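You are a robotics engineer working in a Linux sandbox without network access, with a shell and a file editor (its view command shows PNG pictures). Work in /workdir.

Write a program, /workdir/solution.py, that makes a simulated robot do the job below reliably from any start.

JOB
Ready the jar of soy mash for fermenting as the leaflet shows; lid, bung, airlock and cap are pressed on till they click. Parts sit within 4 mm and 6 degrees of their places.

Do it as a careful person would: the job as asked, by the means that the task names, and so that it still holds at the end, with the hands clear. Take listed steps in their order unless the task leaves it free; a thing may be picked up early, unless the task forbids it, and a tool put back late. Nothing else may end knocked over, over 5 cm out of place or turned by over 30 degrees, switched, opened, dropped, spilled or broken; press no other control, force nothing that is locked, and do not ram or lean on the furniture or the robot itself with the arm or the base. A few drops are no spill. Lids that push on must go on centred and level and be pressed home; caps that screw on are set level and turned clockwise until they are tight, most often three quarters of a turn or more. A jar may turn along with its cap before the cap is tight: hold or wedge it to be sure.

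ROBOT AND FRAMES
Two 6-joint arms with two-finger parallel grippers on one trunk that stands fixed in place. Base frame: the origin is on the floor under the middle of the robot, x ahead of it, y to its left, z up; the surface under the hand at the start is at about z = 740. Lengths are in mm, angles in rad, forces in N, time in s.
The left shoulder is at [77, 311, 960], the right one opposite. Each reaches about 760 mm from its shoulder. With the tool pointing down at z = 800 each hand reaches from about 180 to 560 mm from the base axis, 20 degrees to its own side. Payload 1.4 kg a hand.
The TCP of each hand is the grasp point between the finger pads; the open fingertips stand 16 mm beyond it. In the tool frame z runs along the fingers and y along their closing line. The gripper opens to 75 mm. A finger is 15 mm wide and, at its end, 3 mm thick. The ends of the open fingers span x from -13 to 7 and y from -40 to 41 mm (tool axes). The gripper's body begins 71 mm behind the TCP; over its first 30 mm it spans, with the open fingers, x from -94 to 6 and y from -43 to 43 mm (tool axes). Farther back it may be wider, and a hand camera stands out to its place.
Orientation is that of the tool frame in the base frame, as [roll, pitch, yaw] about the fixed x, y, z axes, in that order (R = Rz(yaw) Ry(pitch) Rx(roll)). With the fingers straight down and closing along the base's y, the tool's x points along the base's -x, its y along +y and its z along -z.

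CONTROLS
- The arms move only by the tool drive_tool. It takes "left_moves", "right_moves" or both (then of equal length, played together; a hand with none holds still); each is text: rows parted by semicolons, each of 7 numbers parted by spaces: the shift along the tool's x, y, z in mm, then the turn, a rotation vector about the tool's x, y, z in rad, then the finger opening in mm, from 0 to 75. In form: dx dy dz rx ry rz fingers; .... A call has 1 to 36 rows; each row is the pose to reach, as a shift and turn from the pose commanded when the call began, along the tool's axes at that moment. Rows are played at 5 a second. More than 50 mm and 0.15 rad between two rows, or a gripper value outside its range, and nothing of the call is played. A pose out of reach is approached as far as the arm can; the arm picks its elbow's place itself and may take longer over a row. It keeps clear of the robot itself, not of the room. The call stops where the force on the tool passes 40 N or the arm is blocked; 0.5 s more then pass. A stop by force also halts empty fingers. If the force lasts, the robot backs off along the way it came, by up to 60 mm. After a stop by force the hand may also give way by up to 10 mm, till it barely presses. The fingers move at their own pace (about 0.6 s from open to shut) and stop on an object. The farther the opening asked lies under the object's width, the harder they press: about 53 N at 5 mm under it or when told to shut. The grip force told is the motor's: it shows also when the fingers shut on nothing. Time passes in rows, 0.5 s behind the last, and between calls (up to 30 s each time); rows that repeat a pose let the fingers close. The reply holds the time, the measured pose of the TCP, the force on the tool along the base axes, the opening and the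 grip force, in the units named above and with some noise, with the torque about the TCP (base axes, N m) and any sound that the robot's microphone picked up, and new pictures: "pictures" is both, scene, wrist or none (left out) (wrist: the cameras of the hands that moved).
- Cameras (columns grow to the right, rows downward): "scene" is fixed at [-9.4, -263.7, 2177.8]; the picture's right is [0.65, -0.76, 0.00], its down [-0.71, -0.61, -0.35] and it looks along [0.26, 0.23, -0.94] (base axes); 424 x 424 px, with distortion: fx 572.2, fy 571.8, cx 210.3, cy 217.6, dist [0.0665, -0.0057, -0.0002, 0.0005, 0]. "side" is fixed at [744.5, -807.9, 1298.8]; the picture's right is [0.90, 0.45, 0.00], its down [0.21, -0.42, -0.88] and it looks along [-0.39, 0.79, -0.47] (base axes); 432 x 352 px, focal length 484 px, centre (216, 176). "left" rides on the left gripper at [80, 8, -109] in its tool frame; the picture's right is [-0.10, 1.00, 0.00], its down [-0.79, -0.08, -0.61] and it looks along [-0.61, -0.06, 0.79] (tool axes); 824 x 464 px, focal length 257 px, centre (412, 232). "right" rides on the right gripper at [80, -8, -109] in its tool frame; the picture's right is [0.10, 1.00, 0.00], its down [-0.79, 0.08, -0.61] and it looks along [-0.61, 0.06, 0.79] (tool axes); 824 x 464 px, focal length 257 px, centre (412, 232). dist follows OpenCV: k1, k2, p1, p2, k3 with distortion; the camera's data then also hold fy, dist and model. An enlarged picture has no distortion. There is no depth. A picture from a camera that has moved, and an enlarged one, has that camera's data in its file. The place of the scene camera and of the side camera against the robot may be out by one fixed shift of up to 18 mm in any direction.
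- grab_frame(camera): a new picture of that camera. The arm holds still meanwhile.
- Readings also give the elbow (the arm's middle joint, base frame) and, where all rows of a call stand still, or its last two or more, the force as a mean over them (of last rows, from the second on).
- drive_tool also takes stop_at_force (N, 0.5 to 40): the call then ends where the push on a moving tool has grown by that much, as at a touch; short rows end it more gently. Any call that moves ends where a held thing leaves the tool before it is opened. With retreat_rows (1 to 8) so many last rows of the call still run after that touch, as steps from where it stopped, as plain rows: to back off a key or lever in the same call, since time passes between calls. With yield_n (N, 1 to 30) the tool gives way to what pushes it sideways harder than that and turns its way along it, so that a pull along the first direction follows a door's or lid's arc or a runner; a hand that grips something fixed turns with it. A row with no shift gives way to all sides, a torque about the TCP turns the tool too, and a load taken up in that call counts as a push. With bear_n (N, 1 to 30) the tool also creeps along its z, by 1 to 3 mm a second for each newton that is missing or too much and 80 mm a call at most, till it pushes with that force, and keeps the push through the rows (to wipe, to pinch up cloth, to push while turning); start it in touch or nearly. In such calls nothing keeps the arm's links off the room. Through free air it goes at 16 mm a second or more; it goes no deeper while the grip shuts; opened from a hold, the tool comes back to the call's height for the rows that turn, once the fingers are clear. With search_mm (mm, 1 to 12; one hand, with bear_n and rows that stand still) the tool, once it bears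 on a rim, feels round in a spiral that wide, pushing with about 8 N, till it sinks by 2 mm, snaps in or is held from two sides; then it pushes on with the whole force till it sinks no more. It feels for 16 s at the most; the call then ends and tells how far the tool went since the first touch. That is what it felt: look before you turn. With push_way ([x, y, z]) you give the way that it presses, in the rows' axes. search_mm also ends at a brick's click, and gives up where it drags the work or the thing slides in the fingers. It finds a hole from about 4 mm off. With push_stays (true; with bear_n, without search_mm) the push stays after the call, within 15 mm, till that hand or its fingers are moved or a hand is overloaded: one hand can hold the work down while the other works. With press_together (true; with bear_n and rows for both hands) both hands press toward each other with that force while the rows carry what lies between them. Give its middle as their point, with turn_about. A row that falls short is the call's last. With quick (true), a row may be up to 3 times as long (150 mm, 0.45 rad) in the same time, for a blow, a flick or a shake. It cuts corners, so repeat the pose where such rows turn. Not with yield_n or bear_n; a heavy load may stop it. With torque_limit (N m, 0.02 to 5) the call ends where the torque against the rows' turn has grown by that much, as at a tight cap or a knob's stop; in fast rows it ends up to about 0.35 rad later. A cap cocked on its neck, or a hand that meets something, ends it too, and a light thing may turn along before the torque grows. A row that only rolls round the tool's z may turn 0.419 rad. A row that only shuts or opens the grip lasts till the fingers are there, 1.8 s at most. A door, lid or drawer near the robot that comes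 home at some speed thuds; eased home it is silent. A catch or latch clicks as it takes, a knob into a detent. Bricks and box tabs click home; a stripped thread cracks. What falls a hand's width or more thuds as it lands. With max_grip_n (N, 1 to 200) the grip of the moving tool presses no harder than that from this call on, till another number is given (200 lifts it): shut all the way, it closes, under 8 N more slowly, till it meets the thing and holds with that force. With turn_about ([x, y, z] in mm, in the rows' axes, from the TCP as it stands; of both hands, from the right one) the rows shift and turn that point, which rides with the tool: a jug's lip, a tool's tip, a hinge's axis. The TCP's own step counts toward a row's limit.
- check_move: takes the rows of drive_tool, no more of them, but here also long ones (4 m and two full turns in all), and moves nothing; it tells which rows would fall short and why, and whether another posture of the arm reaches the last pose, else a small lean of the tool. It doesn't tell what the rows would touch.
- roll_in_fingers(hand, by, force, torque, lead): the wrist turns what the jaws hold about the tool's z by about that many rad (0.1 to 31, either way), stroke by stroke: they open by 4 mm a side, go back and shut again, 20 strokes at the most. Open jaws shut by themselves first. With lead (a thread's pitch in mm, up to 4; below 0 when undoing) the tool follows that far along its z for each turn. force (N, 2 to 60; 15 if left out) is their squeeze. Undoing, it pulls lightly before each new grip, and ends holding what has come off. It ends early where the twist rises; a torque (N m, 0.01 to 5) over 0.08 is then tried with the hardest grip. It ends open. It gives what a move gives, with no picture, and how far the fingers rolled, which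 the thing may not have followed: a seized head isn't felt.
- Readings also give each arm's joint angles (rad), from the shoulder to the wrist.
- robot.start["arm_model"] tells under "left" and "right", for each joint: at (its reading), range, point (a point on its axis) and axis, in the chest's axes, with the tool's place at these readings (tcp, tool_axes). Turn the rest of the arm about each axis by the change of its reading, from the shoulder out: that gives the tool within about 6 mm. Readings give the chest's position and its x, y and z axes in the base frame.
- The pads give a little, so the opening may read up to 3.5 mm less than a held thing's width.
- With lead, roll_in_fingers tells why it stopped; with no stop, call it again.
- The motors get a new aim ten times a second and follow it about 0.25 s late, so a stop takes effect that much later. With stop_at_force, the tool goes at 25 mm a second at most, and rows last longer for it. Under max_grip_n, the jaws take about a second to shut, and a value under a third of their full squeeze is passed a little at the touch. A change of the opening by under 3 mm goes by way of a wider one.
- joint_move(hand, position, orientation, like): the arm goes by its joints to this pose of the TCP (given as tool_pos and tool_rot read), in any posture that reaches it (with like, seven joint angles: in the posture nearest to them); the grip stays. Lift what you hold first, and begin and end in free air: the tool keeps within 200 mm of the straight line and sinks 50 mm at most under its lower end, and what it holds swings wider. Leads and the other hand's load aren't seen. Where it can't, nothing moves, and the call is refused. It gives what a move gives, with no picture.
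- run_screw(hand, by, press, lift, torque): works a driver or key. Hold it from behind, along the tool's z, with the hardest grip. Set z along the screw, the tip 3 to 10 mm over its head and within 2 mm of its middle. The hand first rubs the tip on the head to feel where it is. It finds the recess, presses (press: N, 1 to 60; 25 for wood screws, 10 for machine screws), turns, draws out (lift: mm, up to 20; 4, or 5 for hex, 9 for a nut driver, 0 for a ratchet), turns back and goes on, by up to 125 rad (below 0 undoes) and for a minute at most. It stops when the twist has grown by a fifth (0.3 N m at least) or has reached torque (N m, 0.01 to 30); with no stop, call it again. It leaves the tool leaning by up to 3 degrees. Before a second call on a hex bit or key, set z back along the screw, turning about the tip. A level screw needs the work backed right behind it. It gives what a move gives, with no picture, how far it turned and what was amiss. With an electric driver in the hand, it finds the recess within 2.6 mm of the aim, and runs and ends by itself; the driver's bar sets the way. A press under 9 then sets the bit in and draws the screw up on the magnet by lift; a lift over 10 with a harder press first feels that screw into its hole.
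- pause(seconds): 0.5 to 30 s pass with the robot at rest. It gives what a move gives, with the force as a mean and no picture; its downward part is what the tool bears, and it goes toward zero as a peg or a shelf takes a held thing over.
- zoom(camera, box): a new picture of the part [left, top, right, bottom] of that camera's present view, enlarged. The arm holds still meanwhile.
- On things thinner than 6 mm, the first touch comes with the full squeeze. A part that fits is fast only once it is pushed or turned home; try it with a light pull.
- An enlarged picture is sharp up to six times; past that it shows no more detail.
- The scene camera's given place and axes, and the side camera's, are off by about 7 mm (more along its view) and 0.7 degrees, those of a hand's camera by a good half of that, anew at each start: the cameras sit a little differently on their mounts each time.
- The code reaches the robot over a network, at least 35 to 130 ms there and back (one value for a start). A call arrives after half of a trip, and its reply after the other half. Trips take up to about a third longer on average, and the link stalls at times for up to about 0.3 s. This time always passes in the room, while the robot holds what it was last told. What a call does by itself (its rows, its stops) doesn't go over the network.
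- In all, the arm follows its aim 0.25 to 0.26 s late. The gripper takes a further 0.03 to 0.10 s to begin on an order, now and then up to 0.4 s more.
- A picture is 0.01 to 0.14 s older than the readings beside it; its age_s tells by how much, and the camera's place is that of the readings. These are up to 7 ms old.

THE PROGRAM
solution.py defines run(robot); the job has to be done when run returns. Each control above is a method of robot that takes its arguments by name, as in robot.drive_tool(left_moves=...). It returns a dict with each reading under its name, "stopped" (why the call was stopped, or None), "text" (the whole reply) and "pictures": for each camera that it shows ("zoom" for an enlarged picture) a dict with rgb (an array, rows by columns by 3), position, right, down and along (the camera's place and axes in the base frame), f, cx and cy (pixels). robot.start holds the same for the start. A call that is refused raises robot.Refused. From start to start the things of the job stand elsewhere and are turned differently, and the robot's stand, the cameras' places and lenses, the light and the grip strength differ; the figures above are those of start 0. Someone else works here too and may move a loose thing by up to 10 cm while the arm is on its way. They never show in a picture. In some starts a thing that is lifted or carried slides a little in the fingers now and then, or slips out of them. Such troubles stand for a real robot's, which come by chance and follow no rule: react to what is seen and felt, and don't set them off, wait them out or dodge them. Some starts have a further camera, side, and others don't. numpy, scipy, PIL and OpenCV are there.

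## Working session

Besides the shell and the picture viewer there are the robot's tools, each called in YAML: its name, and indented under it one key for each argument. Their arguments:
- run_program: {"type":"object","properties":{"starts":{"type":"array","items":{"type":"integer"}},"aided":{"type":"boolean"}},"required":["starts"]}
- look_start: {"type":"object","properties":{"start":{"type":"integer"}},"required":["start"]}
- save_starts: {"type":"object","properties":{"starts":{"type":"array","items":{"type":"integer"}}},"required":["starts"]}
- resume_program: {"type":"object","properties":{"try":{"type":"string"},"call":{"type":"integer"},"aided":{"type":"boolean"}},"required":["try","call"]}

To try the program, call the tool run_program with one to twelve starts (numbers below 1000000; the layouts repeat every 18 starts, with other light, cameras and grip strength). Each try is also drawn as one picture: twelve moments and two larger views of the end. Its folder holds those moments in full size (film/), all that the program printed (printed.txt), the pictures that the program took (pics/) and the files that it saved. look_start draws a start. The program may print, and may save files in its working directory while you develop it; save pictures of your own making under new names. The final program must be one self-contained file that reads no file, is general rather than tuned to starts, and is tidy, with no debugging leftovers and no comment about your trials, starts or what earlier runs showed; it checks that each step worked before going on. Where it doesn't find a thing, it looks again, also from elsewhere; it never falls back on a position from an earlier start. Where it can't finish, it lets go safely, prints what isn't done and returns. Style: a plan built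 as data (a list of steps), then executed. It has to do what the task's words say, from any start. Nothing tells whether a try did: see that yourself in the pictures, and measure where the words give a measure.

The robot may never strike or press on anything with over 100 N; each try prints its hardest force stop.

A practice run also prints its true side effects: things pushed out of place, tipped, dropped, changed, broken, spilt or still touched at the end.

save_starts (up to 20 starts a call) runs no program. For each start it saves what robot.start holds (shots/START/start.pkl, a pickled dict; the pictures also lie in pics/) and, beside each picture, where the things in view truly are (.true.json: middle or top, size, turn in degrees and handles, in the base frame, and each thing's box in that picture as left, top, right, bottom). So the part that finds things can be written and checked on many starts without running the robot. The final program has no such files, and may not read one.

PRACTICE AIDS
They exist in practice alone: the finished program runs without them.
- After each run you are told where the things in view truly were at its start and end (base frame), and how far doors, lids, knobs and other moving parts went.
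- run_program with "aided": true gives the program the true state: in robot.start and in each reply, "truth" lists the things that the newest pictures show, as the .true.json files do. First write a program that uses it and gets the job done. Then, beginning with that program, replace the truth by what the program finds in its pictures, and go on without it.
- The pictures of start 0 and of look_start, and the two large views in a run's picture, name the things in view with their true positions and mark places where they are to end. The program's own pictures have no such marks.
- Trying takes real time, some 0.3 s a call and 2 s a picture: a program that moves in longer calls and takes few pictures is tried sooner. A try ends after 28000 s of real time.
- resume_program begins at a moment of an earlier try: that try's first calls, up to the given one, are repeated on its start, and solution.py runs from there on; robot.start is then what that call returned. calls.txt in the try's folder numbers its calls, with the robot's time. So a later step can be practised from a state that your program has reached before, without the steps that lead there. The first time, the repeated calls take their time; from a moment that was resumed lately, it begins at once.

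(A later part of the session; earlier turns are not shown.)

```bash
cd /workdir; cat src/80_work.py
```

```text
# ---------------------------------------------------------------------------------- the work

def take(bench, step):
    """Measures a part from close by and picks it up; gives the transfer that this begins."""
    part = step.part
    for _ in range(4):
        before = bench.pose(part)
        bench.suspects.append((part, before.at(part.shape.middle)))
        transfer = plan_transfer(bench, step)
        arm = transfer.arm
        bench.tried.append(transfer.pick)
        bench.move(arm, raised(transfer.pick))
        if part not in bench.look(arm, [part], loose=True):
            raise Setback(f"the {part.name} is not where it was")
        bench.suspects.pop()
        change = misfit(before, bench.pose(part))
        if length(change[:3]) < 6 and length(change[3:]) < 6 * DEGREE:
            break
    tool, site = transfer.pick.carried(before, bench.pose(part)), transfer.hold.site
    arm.opening = site.width + GAPE
    arm.glide(raised(tool, 30))
    arm.glide(tool, 5)
    arm.settle(tool, GRIP_POINT, 1.0)
    if not arm.grips(site):
        raise Setback(f"the fingers missed the {part.name}")
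    arm.load, arm.load_seat, arm.hold, arm.misses = part, arm.tool.inverse() * bench.pose(part), transfer.hold, 0
    lift_load(bench, arm)
    bench.ear.clicked = False
    return transfer


def lift_load(bench, arm):
    """Lifts the load clear of all things; one that does not come along is let go."""
    part = arm.load
    if not arm.comes_loose():
        release(bench, arm)
        raise Setback(f"the {part.name} is stuck")
    bench.lift(arm, 25)


def resume(bench, step):
    """The transfer that goes on with a part still in a hand. Any load that cannot be fitted, or made out, is laid down."""
    for arm in sorted(bench.arms, key=lambda arm: arm.load is step.part):
        if arm.load is step.part and arm.misses < 2:
            for cost, tool in rate_places(bench, arm, step, [arm.hold]).values():
                return Transfer(cost, arm, arm.hold, arm.tool, tool)
        if arm.load:
            put_aside(bench, arm)
    return None


def fetch(bench, step):
    """Gets a part into a hold in which it can be fitted, by way of the table if need be."""
    for _ in range(4):
        transfer = resume(bench, step) or take(bench, step)
        if transfer.final:
            return transfer
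        lay_down(bench, transfer.arm, transfer.place)
    raise Setback(f"the {step.part.name} cannot be brought into a good hold")


def release(bench, arm):
    """Lets go of the load, opening as far as there is room, and lifts the hand off it."""
    part, obstacles = arm.load, bench.obstacles(without=arm.load)
    bench.marks[part] = Landmark(bench.pose(part), 5, 5, 0.15)
    arm.load = None
    roomy = [gape for gape in (14, 20) if clearance(hand_cloud(arm.width + gape), [arm.tool], obstacles)[0] > 3]
    arm.set_fingers(arm.width + max(roomy, default=8))
    if arm.width < arm.opening - 4:
        raise Setback(f"the fingers do not open from the {part.name}")
    bench.lift(arm, 25)


def lay_down(bench, arm, tool):
    bench.move(arm, raised(tool))
    arm.glide(tool, 5)
    release(bench, arm)


def put_aside(bench, arm):
    """Lays the load on bare table."""
    places = [place for pose in staging_poses(bench, arm, arm.load)
              for place in rate_holds(bench, arm, arm.load, pose, [arm.hold]).values()]
    if not places:
        raise Setback(f"there is no room for the {arm.load.name}")
    lay_down(bench, arm, min(places, key=lambda place: place[0])[1])


def watch(bench, arm, step, doubt):
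    """Measures the held part and its base afresh with both hands' cameras; where these disagree, again and more widely."""
    expected, things = bench.pose(step.base).position, [step.base, step.part]
    for first, doubt, witnesses in (arm, doubt, 2), (arm.partner, doubt + 3, 2), (arm, doubt + 5, 1):
        bench.marks[step.part] = Landmark(bench.pose(step.part), doubt, doubt, 1.5 * DEGREE * doubt)
        bench.stand(step.base, expected, doubt)
        looks = [bench.look(hand, things) for hand in (first, first.partner)]
        quality = {thing: max(found.get(thing, 0) for found in looks) for thing in things}
        if min(quality.values()) > 0.6 and sum(step.part in found for found in looks) >= witnesses:
            arm.load_seat = arm.tool.inverse() * bench.marks[step.part].pose
            return bench.shift_assembly(step.base, bench.pose(step.base).position - expected)
    missing = min(things, key=quality.get)
    if missing is step.base:
        del bench.marks[missing]
    else:
        arm.misses += 1
    raise Setback(f"the {missing.name} is not to be seen")


def tool_for(bench, arm, pose):
    """The tool pose that brings the load to a pose."""
    return arm.tool.carried(bench.pose(arm.load), pose)


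def align(bench, arm, step):
    """Brings the held part upright and centred, just over the mouth of its base."""
    for tolerance in 0.6, 0.7, 0.8, 1.0, 1.2, 1.5, 2.0:
        goal = tool_for(bench, arm, over_base(bench, step, step.entry + 4))
        if length(goal.position - arm.tool.position) > 4:
            arm.glide(goal, 4)
        arm.settle(goal, arm.load_seat.position)
        watch(bench, arm, step, 1.5)
        miss = misfit(bench.pose(step.part), over_base(bench, step, step.entry + 4))
        if length(miss[:2]) < tolerance and -4 < miss[2] < 3 and length(miss[3:]) < 2.5 * DEGREE:
            return
    raise Setback(f"the {step.part.name} does not come into line")


def lower(bench, arm, step):
    """Lowers the held part into its base and tells whether it went in.

    A part that is yet to be pressed or centred stops short of its seat; any other goes as deep as the fingers have room.
    """
    def depth():
        return over_base(bench, step, step.entry).position[2] - bench.pose(step.part).position[2]

    depths = step.depth + np.arange(1 if step.press or step.centred else step.slide + 1)
    tools = [tool_for(bench, arm, over_base(bench, step, height)) for height in step.entry - depths]
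    gaps = clearance(hand_cloud(arm.width + 9), [tool.moved(-7 * UP) for tool in tools], bench.obstacles(without=step.part))
    last = max(np.cumprod(gaps > 0).sum() - 1, 0)
    for _ in range(3):
        if depths[last] - depth() > 10 and depth() > 2:
            arm.glide(tools[last], 3)
        elif depths[last] - depth() > 1.5:
            arm.dip(min(depths[last] - depth(), 8))
    return depth() > min(depths[last] / 2, depths[last] - 2.5)


def centre(bench, arm):
    """Brings the held part onto the jar's axis; a weight takes the plate along by its stem."""
    height = bench.pose(arm.load).position[2] - bench.pose(JAR).position[2]
    arm.settle(tool_for(bench, arm, Pose(bench.pose(JAR).at(height))), arm.load_seat.position, 0.5)


def approach(bench, step, transfer):
    """Takes the working hand over the base of a step, and the other to where it can watch."""
    bench.tried.append(transfer.place)
    bench.move(transfer.arm, transfer.place.moved(UP * (step.depth + 25)))
    bench.move(transfer.arm.partner, watch_post(bench, step, transfer))


def insert(bench, step, transfer):
    """Carries the held part to its base, puts it in and lets go."""
    arm = transfer.arm
    approach(bench, step, transfer)
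    watch(bench, arm, step, 5)
    arm.glide(tool_for(bench, arm, over_base(bench, step, step.entry + 14)))
    for _ in range(4):
        align(bench, arm, step)
        entered = lower(bench, arm, step)
        if entered and step.centred:
            centre(bench, arm)
        if entered or not arm.comes_loose():
            return release(bench, arm)
        arm.glide(tool_for(bench, arm, over_base(bench, step, step.entry + 10)), 4)
        watch(bench, arm, step, 3)
    raise Setback(f"the {step.part.name} does not go in")


def check(bench, arm, step, proud=0.0):
    """Measures whether a part sits in its place, or at most so far proud of it; a no is measured twice.

    A part that is not seen on its base at all is no longer among the known things.
    """
    for hands, doubt in ((arm, arm.partner), 2.5), ((arm.partner, arm), 6):
        expected = over_base(bench, step, step.seat + proud / 3)
        bench.marks[step.part] = Landmark(expected, doubt, doubt + proud / 3, 1.5 * DEGREE * doubt)
        qualities = [bench.look(hand, [step.part, step.base]).get(step.part, 0) for hand in hands]
        miss = misfit(over_base(bench, step, step.seat), bench.pose(step.part))
        seen = (max(qualities) > 0.6 or min(qualities) > 0.5) and miss[2] > -4
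        in_line = length(miss[:2]) < (3.5 if step.part is PLATE else 5)
        if seen and in_line and miss[2] < 3.5 + proud and length(miss[3:]) < (8 if proud else 5) * DEGREE:
            return True
    if not seen:
        del bench.marks[step.part]
    return False


def poise(bench, arm, step):
    """Brings a hand over a part, at a pitch at which it can press on it, unless it stands so."""
    press, seated = step.press, over_base(bench, step, step.seat)
    if abs(180 - arm.tool.tilt / DEGREE - press.pitches[0]) > 10:
        holds = [Hold(Site(press.height + 10, press.span), pitch * DEGREE) for pitch in press.pitches]
        hover = step.part.shape.height - press.height + 15
        for _, tool in list(rate_holds(bench, arm, step.part, seated, holds, 0, hover).values())[:1]:
            bench.move(arm, raised(tool, hover))
            bench.look(arm, [step.part, step.base])


def touch(bench, arm, step):
    """Sets the fingertips on the middle of a part."""
    arm.set_fingers(step.press.span)
    for height, tolerance in (step.press.height + 9, 1.5), (step.press.height + 4, 1.0):
        over = arm.tool.moved(bench.pose(step.part).at(height) - arm.tool.outward(FINGERTIP))
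        arm.glide(over, 4)
        arm.settle(over, FINGERTIP, tolerance)
    arm.dip(arm.tool.outward(FINGERTIP)[2] - over_base(bench, step, step.seat).at(step.press.height)[2])


def pinch(bench, arm, step, force):
    """Takes a part so lightly that the pads slip under little more than a force."""
    around = arm.tool.moved(bench.pose(step.part).at(step.press.height) - arm.tool.outward(GRIP_POINT))
    arm.glide(around, 5)
    arm.settle(around, GRIP_POINT, 0.8)
    arm.set_fingers(step.press.span)
    arm.set_fingers(0, 8, max_grip_n=force / 2)


def press_home(bench, arm, step):
    """Presses a part straight down, harder each time, until it clicks.

    A firm grip or a push off the middle could pry the bung loose at the moment when a part above it snaps in.
    """
    poise(bench, arm, step)
    if not step.press.pinched:
        touch(bench, arm, step)
    for force in step.press.forces:
        if bench.latched([*bench.done, step]):
            break
        if step.press.pinched:
            pinch(bench, arm, step, force)
        with contextlib.suppress(Setback):
            arm.press(force)
        if step.press.pinched:
            arm.set_fingers(step.press.span)
    bench.lift(arm, 20)


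def secure(bench, arm, step):
    """Tells whether a part that was let go is home: seen in its place, or heard to click when pressed there."""
    if not step.press:
        return check(bench, arm, step)
    if not bench.ear.clicked and check(bench, arm, step, step.entry - step.seat - 4.5):
        press_home(bench, arm, step)
    if bench.ear.clicked:
        bench.stand(step.part, over_base(bench, step, step.seat).position)
    return bench.latched([*bench.done, step]) if step.part is AIRLOCK else bench.ear.clicked


def inspect(bench, step):
    """Takes both hands to where they see the place of a part, and gives the one that could press on it."""
    bench.marks[step.part] = Landmark(over_base(bench, step, step.seat))
    places = [Transfer(cost, arm, hold, tool, tool) for arm in bench.arms
              for hold, (cost, tool) in rate_places(bench, arm, step, possible_holds(step.part)).items()]
    if not places:
        raise Setback(f"the {step.base.name} is out of reach")
    transfer = min(places, key=lambda place: place.cost)
    approach(bench, step, transfer)
    return transfer.arm


def pull_apart(bench, holder):
    """Pulls with both hands along the axis of a load, harder and harder, and tells whether a catch gave way."""
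    latches, axis = bench.ear.latches, bench.pose(holder.load).axis
    sides = (holder, holder.joints, axis), (holder.partner, holder.partner.joints, -axis)
    for force in 12 - abs(np.linspace(-10.5, 12, 16)):
        for arm, joints, way in sides:
            arm.send([joints + arm.bearing(joints, GRIP_POINT, force * way)] * 2)
            if bench.ear.latches < latches:
                return True
    return False


def unplug(bench, holder, step):
    """Looks whether the bung has come out of the lid with the held airlock; if so, the other hand pulls it off."""
    puller, in_lid = holder.partner, bench.marks[BUNG]
    pitch = length(swing(holder.meeting.axis, puller.meeting.axis)) - holder.hold.pitch
    hold = Hold(Site(np.interp(pitch / DEGREE, (90, 135), (5, 12)), 30), pitch)

    def tool(back):
        return Pose(bench.pose(BUNG).at(hold.site.height), puller.meeting.rotation) * Pose(-GRIP_POINT - back * UP)

    bench.move(holder, holder.meeting)
    try:
        for part, height in (AIRLOCK, 0), (BUNG, -step.seat):
            bench.marks[part] = Landmark(bench.pose(AIRLOCK) * Pose(height * UP), 4, 4, 6 * DEGREE)
        bench.move(puller, tool(50))
        if max(bench.look(arm, [BUNG, AIRLOCK]).get(BUNG, 0) for arm in (holder, puller)) < 0.6:
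            return
        puller.opening = hold.site.width + 2 * GAPE
        puller.glide(tool(0), 5)
        puller.settle(tool(0), GRIP_POINT, 1.0)
        seat = puller.tool.inverse() * bench.pose(BUNG)
        if not (puller.grips(hold.site) and pull_apart(bench, holder)):
            puller.set_fingers(75)
            puller.glide(tool(50))
            raise Setback("the bung does not come off the airlock")
        puller.load, puller.load_seat, puller.hold, puller.misses = BUNG, seat, hold, 0
    finally:
        bench.marks[BUNG] = in_lid


def advance(bench, plan):
    """Does the next step of a plan. A part that is nowhere on the table may be in its place already.

    A bung that has popped loose clicks home only without the airlock, so its step is then taken back.
    """
    step = plan[len(bench.done)]
    bench.seek(step.base)
    if step.part not in bench.marks and secure(bench, inspect(bench, step), step):
        return bench.complete(step)
    bench.seek(step.part)
    for _ in range(4):
        transfer = fetch(bench, step)
        if step.part is AIRLOCK and bench.ear.popped:
            unplug(bench, transfer.arm, step)
            return bench.rewind()
        insert(bench, step, transfer)
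        if secure(bench, transfer.arm, step):
            return bench.complete(step)
        if step.part not in bench.marks:
            break
    raise Setback(f"the {step.part.name} does not stay in its place")


def withdraw(bench):
    """Frees the hands after a setback. A part that is still well held stays in its hand."""
    for arm in bench.arms:
        if arm.load and not arm.grips(arm.hold.site):
            del bench.marks[arm.load]
            arm.load = None
        if arm.load:
            lift_load(bench, arm)
            continue
        if arm.opening == 0:
            arm.set_fingers(arm.width + 8)
        bench.lift(arm, 10)
```

```bash
cd /workdir; cat src/90_run.py; cat src/60_bench.py
```

```text
# ---------------------------------------------------------------------------------- the job

TROUBLES = Setback, ValueError, ArithmeticError, cv2.error


def persist(bench, action, *arguments):
    """Tries an action until it works, and tells whether it did. Each new try starts from a fresh survey."""
    for setbacks in range(12):
        try:
            if setbacks:
                withdraw(bench)
                bench.survey()
            action(bench, *arguments)
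            return True
        except (*TROUBLES, bench.robot.Refused) as trouble:
            print(f"Setback: {trouble}.")
    return False


def prepare(bench):
    if bench.overview is None:
        bench.survey()
    bench.calibrate()
    bench.seek(JAR)
    for step in PLAN:  # a part that is out of sight could be in the way
        with contextlib.suppress(Setback):
            bench.seek(step.part)


def finish(bench):
    """Lays down what a hand still holds, and takes both hands clear."""
    for arm in bench.arms:
        if arm.load:
            put_aside(bench, arm)
    bench.park()


def carry_out(bench, plan):
    for _ in range(2 * len(plan)):  # some steps may have to be done again
        if len(bench.done) == len(plan) or not persist(bench, advance, plan):
            return


def report(bench, cleared):
    undone = [str(step) for step in PLAN[len(bench.done):]]
    if not bench.latched(bench.done):
        undone.append("press home a part that was heard to pop loose again")
    if not cleared:
        undone.append("take the hands clear")
    print("Not done: " + "; ".join(undone) + "." if undone else "The jar is ready.")


def run(robot):
    bench = Bench(robot)
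    if persist(bench, prepare):
        carry_out(bench, PLAN)
    report(bench, persist(bench, finish))
# ---------------------------------------------------------------------------------- the bench

HOVER = 45
SLACK = 12.0  # how far from its last place a loose thing is looked for
SURPRISING = 30.0  # the squared distance, in standard deviations, from which a match belies a landmark
TOUCHING = -1000  # added to the margin of a way that would touch something


def raised(tool, height=HOVER):
    """A tool pose, lifted in the plane between its jaws."""
    jaws = tool.rotation[:, 1]
    return tool.moved(height * unit(UP - jaws * jaws[2]))


def clearance(cloud, tools, obstacles):
    """For each tool pose, the room that a cloud of points has to spare; farther from the fingertips it needs more."""
    points = np.array([tool.outward(cloud) for tool in tools])
    gaps = points[..., 2] - TABLE
    for body, pose in obstacles:
        gaps = np.minimum(gaps, body.distance(pose.inward(points)))
    return (gaps - 1 - 0.05 * np.maximum(16 - cloud[:, 2], 0)).min(1)


def route_margin(tools, gaps):
    """How much more room a way has than is wanted, which grows with the distance from its ends."""
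    places = np.array([tool.position for tool in tools])
    from_ends = length(places - places[[0, -1], None])
    wanted = gaps[[0, -1], None] + 0.15 * from_ends
    touches = (gaps < np.minimum(wanted[0], 0)) & (from_ends.min(0) > 12)
    return (gaps - wanted.min(0).clip(max=25)).min() + TOUCHING * touches.any()


def zoom_box(view, points, margin):
    """The part of a picture that holds some points and a margin in mm, enlarged six times at the most."""
    pixels = view.project(points)[0].clip(0, view.size)
    low, high = pixels.min(0), pixels.max(0)
    half = np.clip(((high - low + 2 * margin / view.grain(points.mean(0))) / view.size).max(), 1 / 6, 1) * view.size / 2
    middle = np.clip((low + high) / 2, half, view.size - half)
    return [round(float(value)) for value in (*(middle - half), *(middle + half))]


def seats_after(steps):
    """The jar and the parts that some steps put on it, with the heights of their feet over the table."""
    seats = {JAR: 0.0}
    for step in steps:
        if step.base in seats:
            seats[step.part] = seats[step.base] + step.seat
    return seats


def stacked(seats):
    """The shape of some parts together."""
    return Shape(*[outline + [0, seat] for thing, seat in seats.items() if not thing.shape.clear for outline in thing.shape.outlines])


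class Bench:
    """Knows where everything is, looks with the cameras and moves the arms clear of it all."""

    SEARCH_ORDER = [LID, PLATE, RING, *WEIGHTS, CAP, FLOAT, BUNG, HIGH_POST, LOW_POST, AIRLOCK, THERMOMETER]

    def __init__(self, robot):
        self.robot, self.ear = robot, Ear()
        self.arms = [Arm(robot, side, self.ear) for side in ("left", "right")]
        self.arms[0].partner, self.arms[1].partner = self.arms[::-1]
        self.scene = FixedRig(robot.start["pictures"]["scene"])
        self.calibration = Calibration([self.scene] + [arm.rig for arm in self.arms])
        self.overview, self.fixtures = None, []
        self.marks, self.done = {}, []
        self.tried = []  # the tool poses used in this step
        self.suspects = []  # things with places that a close look has not borne out; the search passes them over

    def pose(self, thing):
        for arm in self.arms:
            if arm.load is thing:
                return arm.tool * arm.load_seat
        return self.marks[thing].pose

    @property
    def assembly(self):
        return seats_after(self.done)

    def latched(self, steps):
        """Whether all the catches of some steps were heard to take, and none to pop loose since."""
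        return self.ear.latches >= sum(bool(step.press) for step in steps)

    def stand(self, thing, position, doubt=2.0):
        """Gives a thing a new landmark, upright and at a well known height."""
        self.marks[thing] = Landmark(Pose(position), doubt, 0.7, 0.007)

    def shift_assembly(self, leader, shift):
        """Where the jar or a part on it was found to have moved, all the rest has gone along."""
        if leader in self.assembly and length(shift) > 4:
            for thing in [*self.assembly, SLEEVE]:
                if thing in self.marks and thing is not leader:
                    self.stand(thing, self.pose(thing).position + shift * [1, 1, 0], 4)

    def complete(self, step):
        self.stand(step.part, self.pose(step.part).position)
        self.record([*self.done, step])

    def rewind(self):
        """Takes back the last steps, as far as their catches no longer hold."""
        self.record([step for i, step in enumerate(self.done) if self.latched(self.done[:i + 1])])

    def record(self, done):
        self.done, self.tried, self.suspects = done, [], []
        self.ear.clicked = self.ear.popped = False

    def obstacles(self, without=None):
        bulk = {JAR: GLASS, CAP: TOWER if CAP in self.assembly else CAP.shape}
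        return TRUNK + self.fixtures + [(bulk.get(thing, thing.shape), self.pose(thing))
                                        for thing in self.marks if thing is not without]

    def screens(self, seen):
        """What can hide a thing. The sleeve is too faint to be measured through the glass."""
        return [(GLASS if (thing, seen) == (JAR, SLEEVE) else thing.shape, self.pose(thing))
                for thing in self.marks if thing is not seen and not thing.shape.clear]

    def adjust(self):
        self.calibration.adjust()
        self.fixtures = self.overview.fixtures()

    def survey(self):
        """Takes the hands aside and finds everything anew from above, except for the jar if that is still in its place."""
        self.park()
        for arm in self.arms:
            self.move(arm, arm.parking if arm.load else arm.offside)
        self.overview = Survey(take_overview(self.robot, "scene", self.scene), self.arms)
        self.overview.find_boards()
        kept = [arm.load for arm in self.arms] + [*self.assembly, SLEEVE] * self.jar_in_place()
        self.marks = {thing: mark for thing, mark in self.marks.items() if thing in kept}
        self.search(self.overview)

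    def seek(self, thing):
        """Makes sure that a thing's place is known; if need be, the hands' cameras look down on the table for it."""
        for arm, lookout in [(arm, arm.lookouts[i]) for i in range(3) for arm in self.arms if not arm.load]:
            if thing not in self.marks:
                self.move(arm.partner, arm.partner.parking)
                self.move(arm, lookout)
                survey = Survey(take_overview(self.robot, arm.side, arm.rig, arm.posture), [arm.partner])
                survey.view.screens.append((Fingers(arm.width), arm.tool))
                self.search(survey)
        if thing not in self.marks:
            self.suspects = []
            raise Setback(f"the {thing.name} is not to be seen")

    def jar_in_place(self):
        if not self.assembly.keys() <= self.marks.keys():
            return False
        shapes = stacked(seats_after(self.done)), stacked(seats_after(PLAN[:len(self.done) + 1]))
        return any(match.quality > 0.55 for shape in shapes
                   for match in find_shape(self.overview.view, shape, self.pose(JAR), 5, 3, 0.01))

    def search(self, survey):
        """Finds the things whose places are not known in a picture from above."""
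        for thing in self.marks:
            survey.strike(thing.shape, self.pose(thing))
        if JAR not in self.marks:
            self.find_loose(survey, LID, 0.8)  # first, as it looks much like the jar
            self.find_assembly(survey)
        if JAR in self.marks:
            survey.strike(GLASS, self.pose(JAR))
            self.find_sleeve(survey)
        for step in PLAN[len(self.done):][:1]:
            if step.base in self.marks:
                survey.strike(step.part.shape, Pose(self.pose(step.base).at(step.seat)))
        for thing in self.SEARCH_ORDER:
            if thing is RING:
                survey.find_leaflet()
            self.find_loose(survey, thing, 0.4 if survey is self.overview else 0.6)
        self.adjust()

    def enter(self, survey, thing, shape, mark, match):
        self.marks[thing] = mark
        self.calibration.add(survey.view, mark, match)
        survey.strike(shape, match.pose)
        survey.view.screens.append((shape, mark.pose))

    def find_loose(self, survey, thing, least_quality):
        if thing in self.marks or thing in self.assembly:
            return
        shunned = [place for suspect, place in self.suspects if suspect is thing]
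        match = survey.search(thing.shape, thing.colour.likeness(survey.tints), thing.rests, shunned=shunned)
        if match.quality >= least_quality:
            self.enter(survey, thing, thing.shape, self.overview.landmark(survey.view, thing.shape, match.pose, 25 * DEGREE), match)

    def find_assembly(self, survey):
        """Finds the jar with all that is on it."""
        shape = stacked(self.assembly)
        likeness = np.max([thing.colour.likeness(survey.tints) for thing in self.assembly if thing.shape.radius > 25], 0)
        match = survey.search(shape, likeness, [0], 0.02)
        if match is not NO_MATCH:
            jar = Pose(set_down(survey.view, shape, turned(shape, match.pose, UP), TABLE + shape.corners[:, 1].min()).position)
            for thing, seat in self.assembly.items():
                self.stand(thing, jar.at(seat), 8)
            self.enter(survey, JAR, shape, Landmark(jar, 20, 0.5, 0.003), match)

    def find_sleeve(self, survey):
        jar = self.pose(JAR)
        match = NO_MATCH if SLEEVE in self.marks else survey.search_sleeve(jar)
        if match is not NO_MATCH:
            place = jar.position + SLEEVE_OFFSET * unit((match.pose.position - jar.position) * [1, 1, 0])
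            self.enter(survey, SLEEVE, SLEEVE.shape, Landmark(Pose(place), 20, 0.5, 0.003), match)

    def frame(self, arm):
        """The geometry of the picture that a hand's camera would take now."""
        return View(self.robot.start["pictures"][arm.side], arm.rig, arm.posture)

    def photograph(self, arm, box):
        return View(self.robot.zoom(camera=arm.side, box=box)["pictures"]["zoom"], arm.rig, arm.posture)

    def calibrate(self):
        """Seats each hand's camera by its fingertips, and has it look over the table from several sides."""
        for arm in self.arms:
            eyes = []
            for lookout in arm.lookouts:
                self.move(arm, lookout)
                tips = arm.tool.outward(np.vstack([Fingers(arm.width).section(side, 0) for side in (1, -1)]))
                eyes.append(find_fingertips(self.photograph(arm, zoom_box(self.frame(arm), tips, 20)), arm.tool, arm.width))
                arm.rig.rough_seat = Pose(np.median(eyes, 0), arm.rig.rough_seat.rotation)
                self.look(arm)
            self.move(arm, arm.parking)

    def look(self, arm, wanted=(), loose=False):
        """Measures all that a hand's camera shows around the wanted things; gives the quality of each sighting."""
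        frame = self.frame(arm)
        box = [0, 0, *frame.size.tolist()]
        if wanted:
            doubt = max(self.calibration.uncertainty(frame, self.marks[thing]).diagonal()[:3].max() for thing in wanted) ** 0.5
            points = np.vstack([self.pose(thing).outward(thing.shape.skin) for thing in wanted])
            leeway = max(SLACK + 2 * abs(thing.shape.bulk - thing.shape.middle) for thing in wanted) if loose else 0
            box = zoom_box(frame, points, 3 + 3 * doubt + leeway)
        view = self.photograph(arm, box)
        hands = [(Fingers(hand.width), hand.tool) for hand in self.arms] + hand_screens(arm.partner.tool)
        found = {}
        for thing in sorted(self.marks, key=lambda thing: (thing not in wanted, -thing.shape.size)):
            view.screens = hands + self.screens(thing)
            middle, skin = self.pose(thing).at(thing.shape.middle), self.pose(thing).outward(thing.shape.skin)
            if view.grain(middle) > thing.shape.size / 14 or view.shows(skin).mean() < (0.15 if thing in wanted else 0.5):
                continue
            match = self.sight_loose(view, thing) if loose and thing in wanted else self.sight(view, thing)
            if match.quality > (0.4 if thing in wanted else 0.55):
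                self.calibration.add(view, self.marks[thing], match)
                found[thing] = match.quality
                if len(found) < 3 and not wanted:
                    self.adjust()
        view.rgb = None
        self.adjust()
        return found

    def matches(self, view, thing, slack=0.0):
        """The matches for a thing as far around its landmark as that is uncertain, and some slack more."""
        mark = self.marks[thing]
        covariance, ray = self.calibration.uncertainty(view, mark), unit(mark.pose.position - view.pose.position)
        spread = np.sqrt(covariance.diagonal())
        return find_shape(view, thing.shape, mark.pose, min(3 * spread[:3].max() + slack, 45),
                          np.sqrt(ray @ covariance[:3, :3] @ ray) + slack / 4, np.median(spread[3:]) + slack / 400)

    def sight(self, view, thing):
        """The best match for a thing that agrees with its landmark."""
        rated = [(match, self.calibration.surprise(view, self.marks[thing], match)) for match in self.matches(view, thing)]
        rated = [(match.quality - surprise / 300, match) for match, surprise in rated if surprise < SURPRISING]
        return max(rated, key=lambda result: result[0], default=(0, NO_MATCH))[1]

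    def sight_loose(self, view, thing):
        """The best match for a thing that may have shifted or tipped; if it has, it gets a new landmark."""
        mark, shape = self.marks[thing], thing.shape
        match = best_of(self.matches(view, thing, SLACK))
        grounded = shape.lowest(mark.pose)[2] < BOARD_TOP + 15
        if grounded and (match.quality < 0.8 or len(thing.rests) > 1):
            floor = self.overview.floor(view, shape, mark.pose)[0]
            rival = best_of(find_resting(view, shape, mark.pose.at(shape.bulk), thing.rests, floor))
            match = rival if rival.quality > match.quality + 0.03 else match
        shifted = mark not in self.calibration.landmarks or self.calibration.surprise(view, mark, match) > SURPRISING
        if match.quality < (0.6 if shifted else 0.5):
            return NO_MATCH
        if shifted:
            self.marks[thing] = (self.overview.landmark(view, shape, match.pose, 4 * DEGREE) if grounded
                                 else Landmark(match.pose, 20, 4, 0.25))
        return match

    def lift(self, arm, least):
        """Raises a hand straight up, until it and its load are clear of all things; an empty hand then opens."""
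        tools = [raised(arm.tool, min(height, HOVER)).moved(UP * max(height - HOVER, 0)) for height in range(least, 140, 5)]
        tools = list(itertools.takewhile(lambda tool: arm.reach(tool) is not None, tools)) or tools[:1]
        gaps = clearance(arm.cloud if arm.load else HAND_SWEEP, tools, self.obstacles(without=arm.load))
        arm.glide(tools[np.argmax(gaps.clip(max=15))], 6)
        if not arm.load and arm.opening < 75:
            arm.set_fingers(75)

    def route(self, arm, goal, joints):
        """The margin and the stations of the lowest way to a pose that keeps an arm and its load well clear."""
        other, cloud = arm.partner, arm.cloud
        surroundings, links = (self.obstacles(without=arm.load), [(HAND, other.tool)]), other.chain.links(other.true_joints)
        best, most = None, -np.inf
        for detour, level in itertools.product(([], [arm.chain.solve(arm.parking)]), TABLE + np.arange(0, 360, 40)):
            up, over = (arm.nearest(pose.moved(UP * max(level - pose.position[2], 0)), near)
                        for pose, near in ((arm.tool, arm.true_joints), (goal, joints)))
            legs = list(itertools.pairwise([arm.true_joints, up, *detour, over, joints]))
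            path = np.vstack([np.linspace(start, end, int(length((end - start) * arm.LEVERS) / 12) + 2) for start, end in legs])
            tools = [arm.chain.lay_out(between)[0] for between in path]
            gaps = [clearance(cloud, tools, obstacles) for obstacles in surroundings]
            gaps.append(np.array([arm.elbow_room(between, links) for between in path]))
            margin = min(route_margin(tools, some) for some in gaps)
            if margin > most + 1:
                best, most = [end for start, end in legs if abs(end - start).max() > 0.005], margin
            if most > -2:
                break
        return most, best

    def move(self, arm, goal, make_way=True):
        """Takes a hand to a pose; the other hand is parked if it is in the way."""
        joints = arm.chain.solve(goal)
        if joints is None:
            raise Setback(f"the {arm.side} arm cannot reach that far")
        if abs(joints - arm.true_joints).max() < 0.025:
            return
        margin, stations = self.route(arm, goal, joints)
        if margin < TOUCHING / 2 and make_way:
            self.move(arm.partner, arm.partner.parking, make_way=False)
            margin, stations = self.route(arm, goal, joints)
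        if margin < TOUCHING / 2 and goal is not arm.parking:
            raise Setback(f"the {arm.side} arm has no clear way")
        arm.travel(stations)

    def park(self):
        for arm in sorted(self.arms, key=lambda arm: -arm.tool.position[2]):
            self.move(arm, arm.parking)
```

```bash
cd /workdir; cat src/70_planning.py; cat src/25_shapes.py
```

```text
# ---------------------------------------------------------------------------------- planning

GAPE = 10.0  # by how much the fingers stand wider than a part, before they take it
AWKWARD = 12.0  # the cost from which it may pay to lay a part down and take it anew


@dataclass(frozen=True, eq=False)
class Hold:
    """A way to hold a part: at a site, with the tool pitched against the part's axis."""

    site: Site
    pitch: float

    def tool(self, pose, spin):
        rotation = pose.rotation @ tool_rotation(spin, self.pitch)
        return Pose(pose.at(self.site.height) + rotation @ ([0, self.site.aside, 0] - GRIP_POINT), rotation)


@dataclass
class Transfer:
    """Which arm takes a part how, and the tool's poses where it picks it up and lets it go."""

    cost: float
    arm: Arm
    hold: Hold
    pick: Pose
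    place: Pose
    final: bool = True


def possible_holds(part):
    """The holds in which only the pads touch the part; more of them at the pitches that reach farthest over the table."""
    holds = [Hold(site, pitch * DEGREE) for site in part.sites for pitch in (*range(-180, 180, 6), 50, 52, 56, 58)]
    lifted = Pose(UP * 1000)
    return [hold for hold in holds
            if clearance(hand_cloud(hold.site.width + GAPE), [hold.tool(lifted, 0.0)], [(part.shape, lifted)])[0] > 0]


def likeness(tool, other):
    """One for the same tool pose, fading within some 40 mm and 20 degrees."""
    return np.exp(8 * ((tool.rotation * other.rotation).sum() - 3) - (length(tool.position - other.position) / 40) ** 2)


def rate_holds(bench, arm, part, pose, holds, gape=GAPE, hover=HOVER):
    """For each hold that can be had with a part at a pose: its cost and the tool's pose, at the best spin."""
    spins = np.arctan2(pose.axis[1], pose.axis[0]) + all_round(30)
    obstacles = [(body, frame) for body, frame in bench.obstacles(without=part)
                 if length(frame.position - pose.position) < 260 + body.size]
    rated = {}
    for hold in holds:
        tools, costs = [], []
        for tool in (hold.tool(pose, spin) for spin in spins):
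            if tool.axis[2] > -0.03 or abs(tool.rotation[2, 1]) > 0.45:
                continue
            joints = arm.reach(tool)
            above = None if joints is None else arm.reach(raised(tool, hover))
            if above is not None:
                spare = np.minimum(arm.chain.spare(joints), arm.chain.spare(above)).clip(0.05)
                tools.append(tool)
                costs.append(((0.15 / spare) ** 2).sum() + 0.4 * (joints[4] - np.pi / 2) ** 2 + 0.2 * joints[5] ** 2
                             + (tool.rotation[2, 1] / 0.3) ** 2 + (min(tool.position[1] * arm.outward - 50, 0) / 120) ** 2
                             + 2 * sum(likeness(tool, tried) for tried in bench.tried))
        if tools:
            cloud = hand_cloud(hold.site.width + gape)
            gaps = clearance(cloud, tools + [raised(tool, 20) for tool in tools], obstacles).reshape(2, -1).min(0)
            costs = np.where(gaps > 0, costs + 4 / (2 + abs(gaps)), np.inf)
            if np.isfinite(costs.min()):
                rated[hold] = costs.min(), tools[costs.argmin()]
    return rated


def over_base(bench, step, height):
    """The upright pose of a step's part over the mouth of its base, with its foot at a height."""
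    return Pose(bench.pose(step.base).at(step.entry) + UP * (height - step.entry))


def staging_poses(bench, arm, part):
    """Poses in which a part could be laid down on bare table, to be taken anew."""
    obstacles = bench.obstacles(without=part)
    places = [np.array([x, y * arm.outward, TABLE]) for x in (280, 330, 380, 430) for y in range(0, 480, 40)]
    room = [min(body.distance(frame.inward(place + 8 * UP + 55 * heading(all_round(12)))).min()
                for body, frame in obstacles) for place in places]
    places = [place for place, gap in zip(places, room) if gap > 25]
    places.sort(key=lambda place: length(place - [340, 330 * arm.outward, TABLE]))
    return [resting(part.shape, place, axis, TABLE + 1) for place in places[:12:3] for axis in tilted_axes(part.rests, 12)]


def rate_places(bench, arm, step, holds):
    """For each hold in which an arm can do a step: its cost and the tool's pose where the part may be let go."""
    rated = rate_holds(bench, arm, step.part, over_base(bench, step, step.seat + step.slide), holds, 6, step.depth + 35)
    return {hold: (cost + hold.site.cost + ((hold.pitch - 0.6) / 0.35) ** 2, tool) for hold, (cost, tool) in rated.items()}


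def plan_transfer(bench, step):
    """The best way to bring a part to its place; if no one hold serves at both ends, to a better pose on the table."""
    part, holds = step.part, possible_holds(step.part)
    places = {arm: rate_places(bench, arm, step, holds) for arm in bench.arms}
    transfers = [Transfer(cost + places[arm][hold][0], arm, hold, tool, places[arm][hold][1]) for arm in bench.arms
                 for hold, (cost, tool) in rate_holds(bench, arm, part, bench.pose(part), places[arm]).items()]
    for arm in bench.arms if all(transfer.cost > AWKWARD for transfer in transfers) else []:
        picks = rate_holds(bench, arm, part, bench.pose(part), holds)
        for pose in staging_poses(bench, arm, part) if picks else []:
            onward = [cost + places[heir][hold][0] for heir in bench.arms
                      for hold, (cost, _) in rate_holds(bench, heir, part, pose, places[heir]).items()]
            for hold, (cost, tool) in (rate_holds(bench, arm, part, pose, picks) if onward else {}).items():
                cost += picks[hold][0] + min(onward) + AWKWARD / 2
                transfers.append(Transfer(cost, arm, hold, picks[hold][1], tool, final=False))
    if not transfers:
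        raise Setback(f"the {part.name} cannot be taken as it lies")
    return min(transfers, key=lambda transfer: transfer.cost)


def share_seen(eye, points, screens):
    return 1 - np.any([body.hides(pose.inward(eye), pose.inward(points)) for body, pose in screens], 0).mean()


def watch_post(bench, step, transfer):
    """A pose for the free hand from which it sees the part meet its base, across the working hand's view."""
    worker, watcher, part, base = transfer.arm, transfer.arm.partner, step.part.shape, step.base.shape
    held, working = over_base(bench, step, step.entry + 3), transfer.place.moved(UP * (step.depth + 3))
    screens = [(body, pose) for body, pose in bench.screens(step.base) if body is not part]
    screens += hand_screens(working) + [(Fingers(transfer.hold.site.width), working)]
    sights = [(held.outward(part.skin), screens)] + [
        (bench.pose(step.base).outward(base.skin[base.skin[:, 2] >= share * base.height]), screens + [(part, held)])
        for share in (0, 0.7)]
    passed = transfer.place, working, worker.tool, raised(working)
    obstacles = bench.obstacles() + [(HAND, tool) for tool in passed]
    links = np.vstack([worker.chain.links(worker.nearest(tool, worker.true_joints)) for tool in passed])
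    own_view = unit(held.position - (working * worker.rig.seat).position)
    posts = []
    for azimuth, elevation, distance in itertools.product(np.arange(-130, 31, 10) * DEGREE * watcher.outward,
                                                          np.array([18, 28, 38, 50]) * DEGREE, (300, 360)):
        view = heading(azimuth) * np.cos(elevation) - UP * np.sin(elevation)
        eye, rotation = held.position - distance * view, tool_rotation(azimuth, 58 * DEGREE - elevation)
        tool = Pose(eye - rotation @ watcher.rig.seat.position, rotation)
        joints = watcher.reach(tool)
        if joints is None or min(clearance(hand_cloud(75), [tool], obstacles)[0], watcher.elbow_room(joints, links)) < 20:
            continue
        seen = np.prod([0.05 + share_seen(eye, points, hiding) for points, hiding in sights])
        effort = distance / 2000 + length(tool.position - watcher.tool.position) / 5000
        posts.append((seen * length(np.cross(own_view, view)) * np.cos(elevation) * np.exp(-2 * effort), tool))
    if not posts:
        raise Setback(f"there is no place from which to watch the {step.base.name}")
    return most_promising(posts, 1)[0]
# ---------------------------------------------------------------------------------- the things and the plan

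def tube(inner, outer, low, high):
    return [(inner, low), (outer, low), (outer, high), (inner, high)]


@dataclass
class Colour:
    """A colour against the table's: the logarithms of red to green, blue to green and brightness."""

    mean: tuple
    spread: tuple

    def likeness(self, tints):
        return (1 / (1 + (((tints - np.float32(self.mean)) / np.float32(self.spread)) ** 2).sum(-1) ** 2))


@dataclass
class Site:
    """Where the fingers take a part: at a height on its axis, or so far aside of it; and how wide it is there."""

    height: float
    width: float
    aside: float = 0.0
    cost: float = 0.0


@dataclass(eq=False)
class Thing:
    """A thing on the table; rests lists the tilts, in degrees, at which it can lie there."""

    name: str
    shape: Shape
    colour: Colour
    weight: float = 0.0
    sites: tuple = ()
    rests: tuple = (0,)


@dataclass
class Press:
    """How a part is pressed till it clicks: at which height on it, with the fingers how far apart, and the forces to try."""

    height: float
    span: float
    forces: tuple
    pitches: tuple = (36, 42, 48)  # of the tool, in degrees, the best first
    pinched: bool = False  # between the pads, not under the fingertips


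@dataclass
class Step:
    """Puts a part on the axis of its base. The heights are those of the part's foot over the base's foot."""

    part: Thing
    base: Thing
    entry: float  # where it could first touch
    seat: float  # where it is home
    slide: float = 0.0  # how far above its seat it may be let go
    press: Press = None  # for a part that clicks home
    centred: bool = False  # for a part that nothing but the hand centres in the jar

    def __str__(self):
        return f"fit the {self.part.name} to the {self.base.name}"

    @property
    def depth(self):
        """How far the part must be led in."""
        return self.entry - self.seat - self.slide


CLOTH = Colour((0, 0, -0.05), (0.06, 0.06, 0.6))
WOOD = Colour((0.19, -0.14, 0.15), (0.14, 0.12, 0.4))
WHITE = Colour((0.14, 0.08, 0.3), (0.09, 0.09, 0.35))
PAPER = Colour((0.17, 0.05, 0.3), (0.12, 0.12, 0.4))
BROWN = Colour((0.5, -0.35, -0.6), (0.3, 0.25, 0.5))
GREY = Colour((0.155, 0.025, -0.03), (0.07, 0.06, 0.3))

JAR = Thing("jar", Shape(tube(53.2, 54, 63, 73), tube(0, 49.7, 4.5, 67.5)), Colour((0.38, -0.13, -0.4), (0.3, 0.25, 0.5)))
GLASS = Shape([(0, 0), (54, 0), (54, 100.5), (46.5, 100.5), (46.5, 120), (43, 120), (43, 67.5), (0, 67.5)])
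TOWER = Shape(tube(0, 30, -70, 22))  # the room left round the capped airlock, which a light knock unlatches
SLEEVE = Thing("sleeve", Shape(tube(2.8, 8, 10, 75.5)), Colour((0.1, 0.05, 0.1), (0.15, 0.12, 0.6)))
SLEEVE_OFFSET = 79.2
LOW_POST = Thing("low post", Shape(tube(5, 12, 0, 20)), BROWN)
HIGH_POST = Thing("high post", Shape(tube(3, 10, 0, 40)), BROWN)
PLATE = Thing("pressing plate", Shape([(0, 0), (39.5, 0), (41.5, 2), (41.5, 5), (6, 5), (6, 46), (5, 47), (0, 47)]),
              WHITE, 0.36, (Site(39, 12), Site(44, 12, cost=3)))
WEIGHTS = [Thing(name, Shape([(6.9, 0), (27, 0), (27, 16), (7.9, 16), (6.9, 15)]), GREY, 0.77, (Site(15, 54),))
           for name in ("first weight", "second weight")]
RING = Thing("sealing ring", Shape([(49, 0), (53.8, 0), (53.8, 9), (48, 9), (48, 1)]),
             Colour((0.75, -0.53, -0.4), (0.3, 0.22, 0.5)), 0.2, (Site(11.5, 6, 51), Site(11.5, 6, -51)))
LID = Thing("lid", Shape([(10.3, 10), (47.5, 10), (47.5, 0), (52.5, 0), (52.5, 14), (25, 14), (25, 30), (11.1, 30), (10.3, 29.2)]),
            WHITE, 0.85, (Site(25, 50),))
BUNG = Thing("bung", Shape([(4.9, 0), (9.2, 0), (10, 0.8), (10, 11), (15, 11), (15, 22), (5.5, 22), (4.9, 21.4)]),
             Colour((0.14, 0.08, -1.4), (0.15, 0.15, 0.7)), 0.1, (Site(21.5, 30), Site(17, 30, cost=1)), (0, 90, 180))
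AIRLOCK = Thing("airlock", Shape([(0, 0), (3.35, 0), (4.55, 1.2), (4.55, 20.6), (17, 20.6), (17, 66), (14, 66), (14, 24), (0, 24)],
                                 clear=True),
                Colour((0.07, 0.09, -0.08), (0.09, 0.07, 0.35)), 0.18, (Site(50, 34), Site(42, 34, cost=1)), (0, 90, 180))
FLOAT = Thing("float", Shape([(0, 0), (11, 0), (11, 27), (10, 28), (0, 28)]),
              Colour((-0.55, -0.4, -0.1), (0.38, 0.25, 0.6)), 0.05, (Site(25, 22), Site(17, 22, cost=1)), (0, 90))
CAP = Thing("cap", Shape([(0, 10), (17.5, 10), (17.5, 0), (21, 0), (21, 13), (20, 14), (0, 14)]),
            Colour((1.15, -0.08, -0.9), (0.55, 0.25, 0.7)), 0.1, (Site(11.5, 42), Site(7, 42, cost=1)), (0, 90, 180))
THERMOMETER = Thing("thermometer", Shape([(0, 0), (1, 0), (2.5, 3.5), (2.5, 54), (15, 54), (16, 55), (16, 66.2), (15, 67.2), (0, 67.2)]),
                    Colour((0.14, 0.05, -0.1), (0.09, 0.1, 0.9)), 0.25, (Site(60.5, 32), Site(40, 5, cost=2), Site(28, 5, cost=3)), (76, 90, 180))

LEVEL = (85, 78, 70, 60, 50)  # a level tool presses with the least push to the side
PLAN = [
    Step(PLATE, JAR, entry=120, seat=65.5, slide=6, centred=True),
    Step(WEIGHTS[0], PLATE, entry=47, seat=5, slide=28, centred=True),
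    Step(WEIGHTS[1], PLATE, entry=47, seat=21, slide=16, centred=True),
    Step(RING, JAR, entry=120, seat=100.5, slide=19),
    Step(LID, JAR, entry=120, seat=110, slide=2, press=Press(30, 30, (11, 16, 20, 24))),
    Step(BUNG, LID, entry=30, seat=20, slide=4, press=Press(22, 16, (4, 7, 11, 16))),
    Step(AIRLOCK, BUNG, entry=22, seat=2, slide=8, press=Press(25, 48, (3.5, 4.5, 6), LEVEL, pinched=True)),
    Step(FLOAT, AIRLOCK, entry=66, seat=30, slide=30),
    Step(CAP, AIRLOCK, entry=66, seat=56, slide=5, press=Press(14, 0, (2.5, 4, 6, 9), LEVEL)),
    Step(THERMOMETER, SLEEVE, entry=75.5, seat=21.5, slide=36),
]
```

```bash
cd /workdir; ls runs | tail -5; cat seg.sh; cat sum.sh; ./seg.sh 074_start212 436 450 | cut -c1-260 | head -70
```

```text
071_start229
071_start230
072_start212
073_start212
074_start212
#!/bin/bash
# seg.sh run fromcall tocall [width]
awk -v a=$2 -v b=$3 '{n=substr($1,2)+0; if(n>=a&&n<=b) print}' /workdir/runs/$1/trace.txt | grep -v vsTruth | cut -c1-${4:-170}
#!/bin/bash
for r in /workdir/runs/$1_*; do echo "${r##*/}: $(awk '/=== STEP/{s=$5} /SETBACK|pop|thud|CHECK.*False|lower False|Traceback|REFUSED|STAGE/{x=$0; sub(/^\[[0-9 ]*\] /,"",x); printf "%s %s] %s | ",s,$1,substr(x,1,58)}' $r/trace.txt)"; grep VERDICT $r/trace.txt | sed -E 's/.*VERDICT/   /' | cut -c1-${2:-62}; done
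[437 738] look L083 r bung q0.72 d[-0.2  2.6 -0.6]
[447 753] CALL drive_tool stopped in row 3 (right hand): the force on the tool passed its limit at 40 N (the readings are from after the stop); the commanded pose is now 
[447 753] SETBACK the right arm did not get there (stopped in row 3 (right hand): the force on the tool passed its limit at 40 N (the readings are from after the stop); t
[450 757] fingers 75 -> 74.8 ff0.0 tool [ 330.9 -227.5  795.9] F [ 0.2 -1.  -0.5]
```

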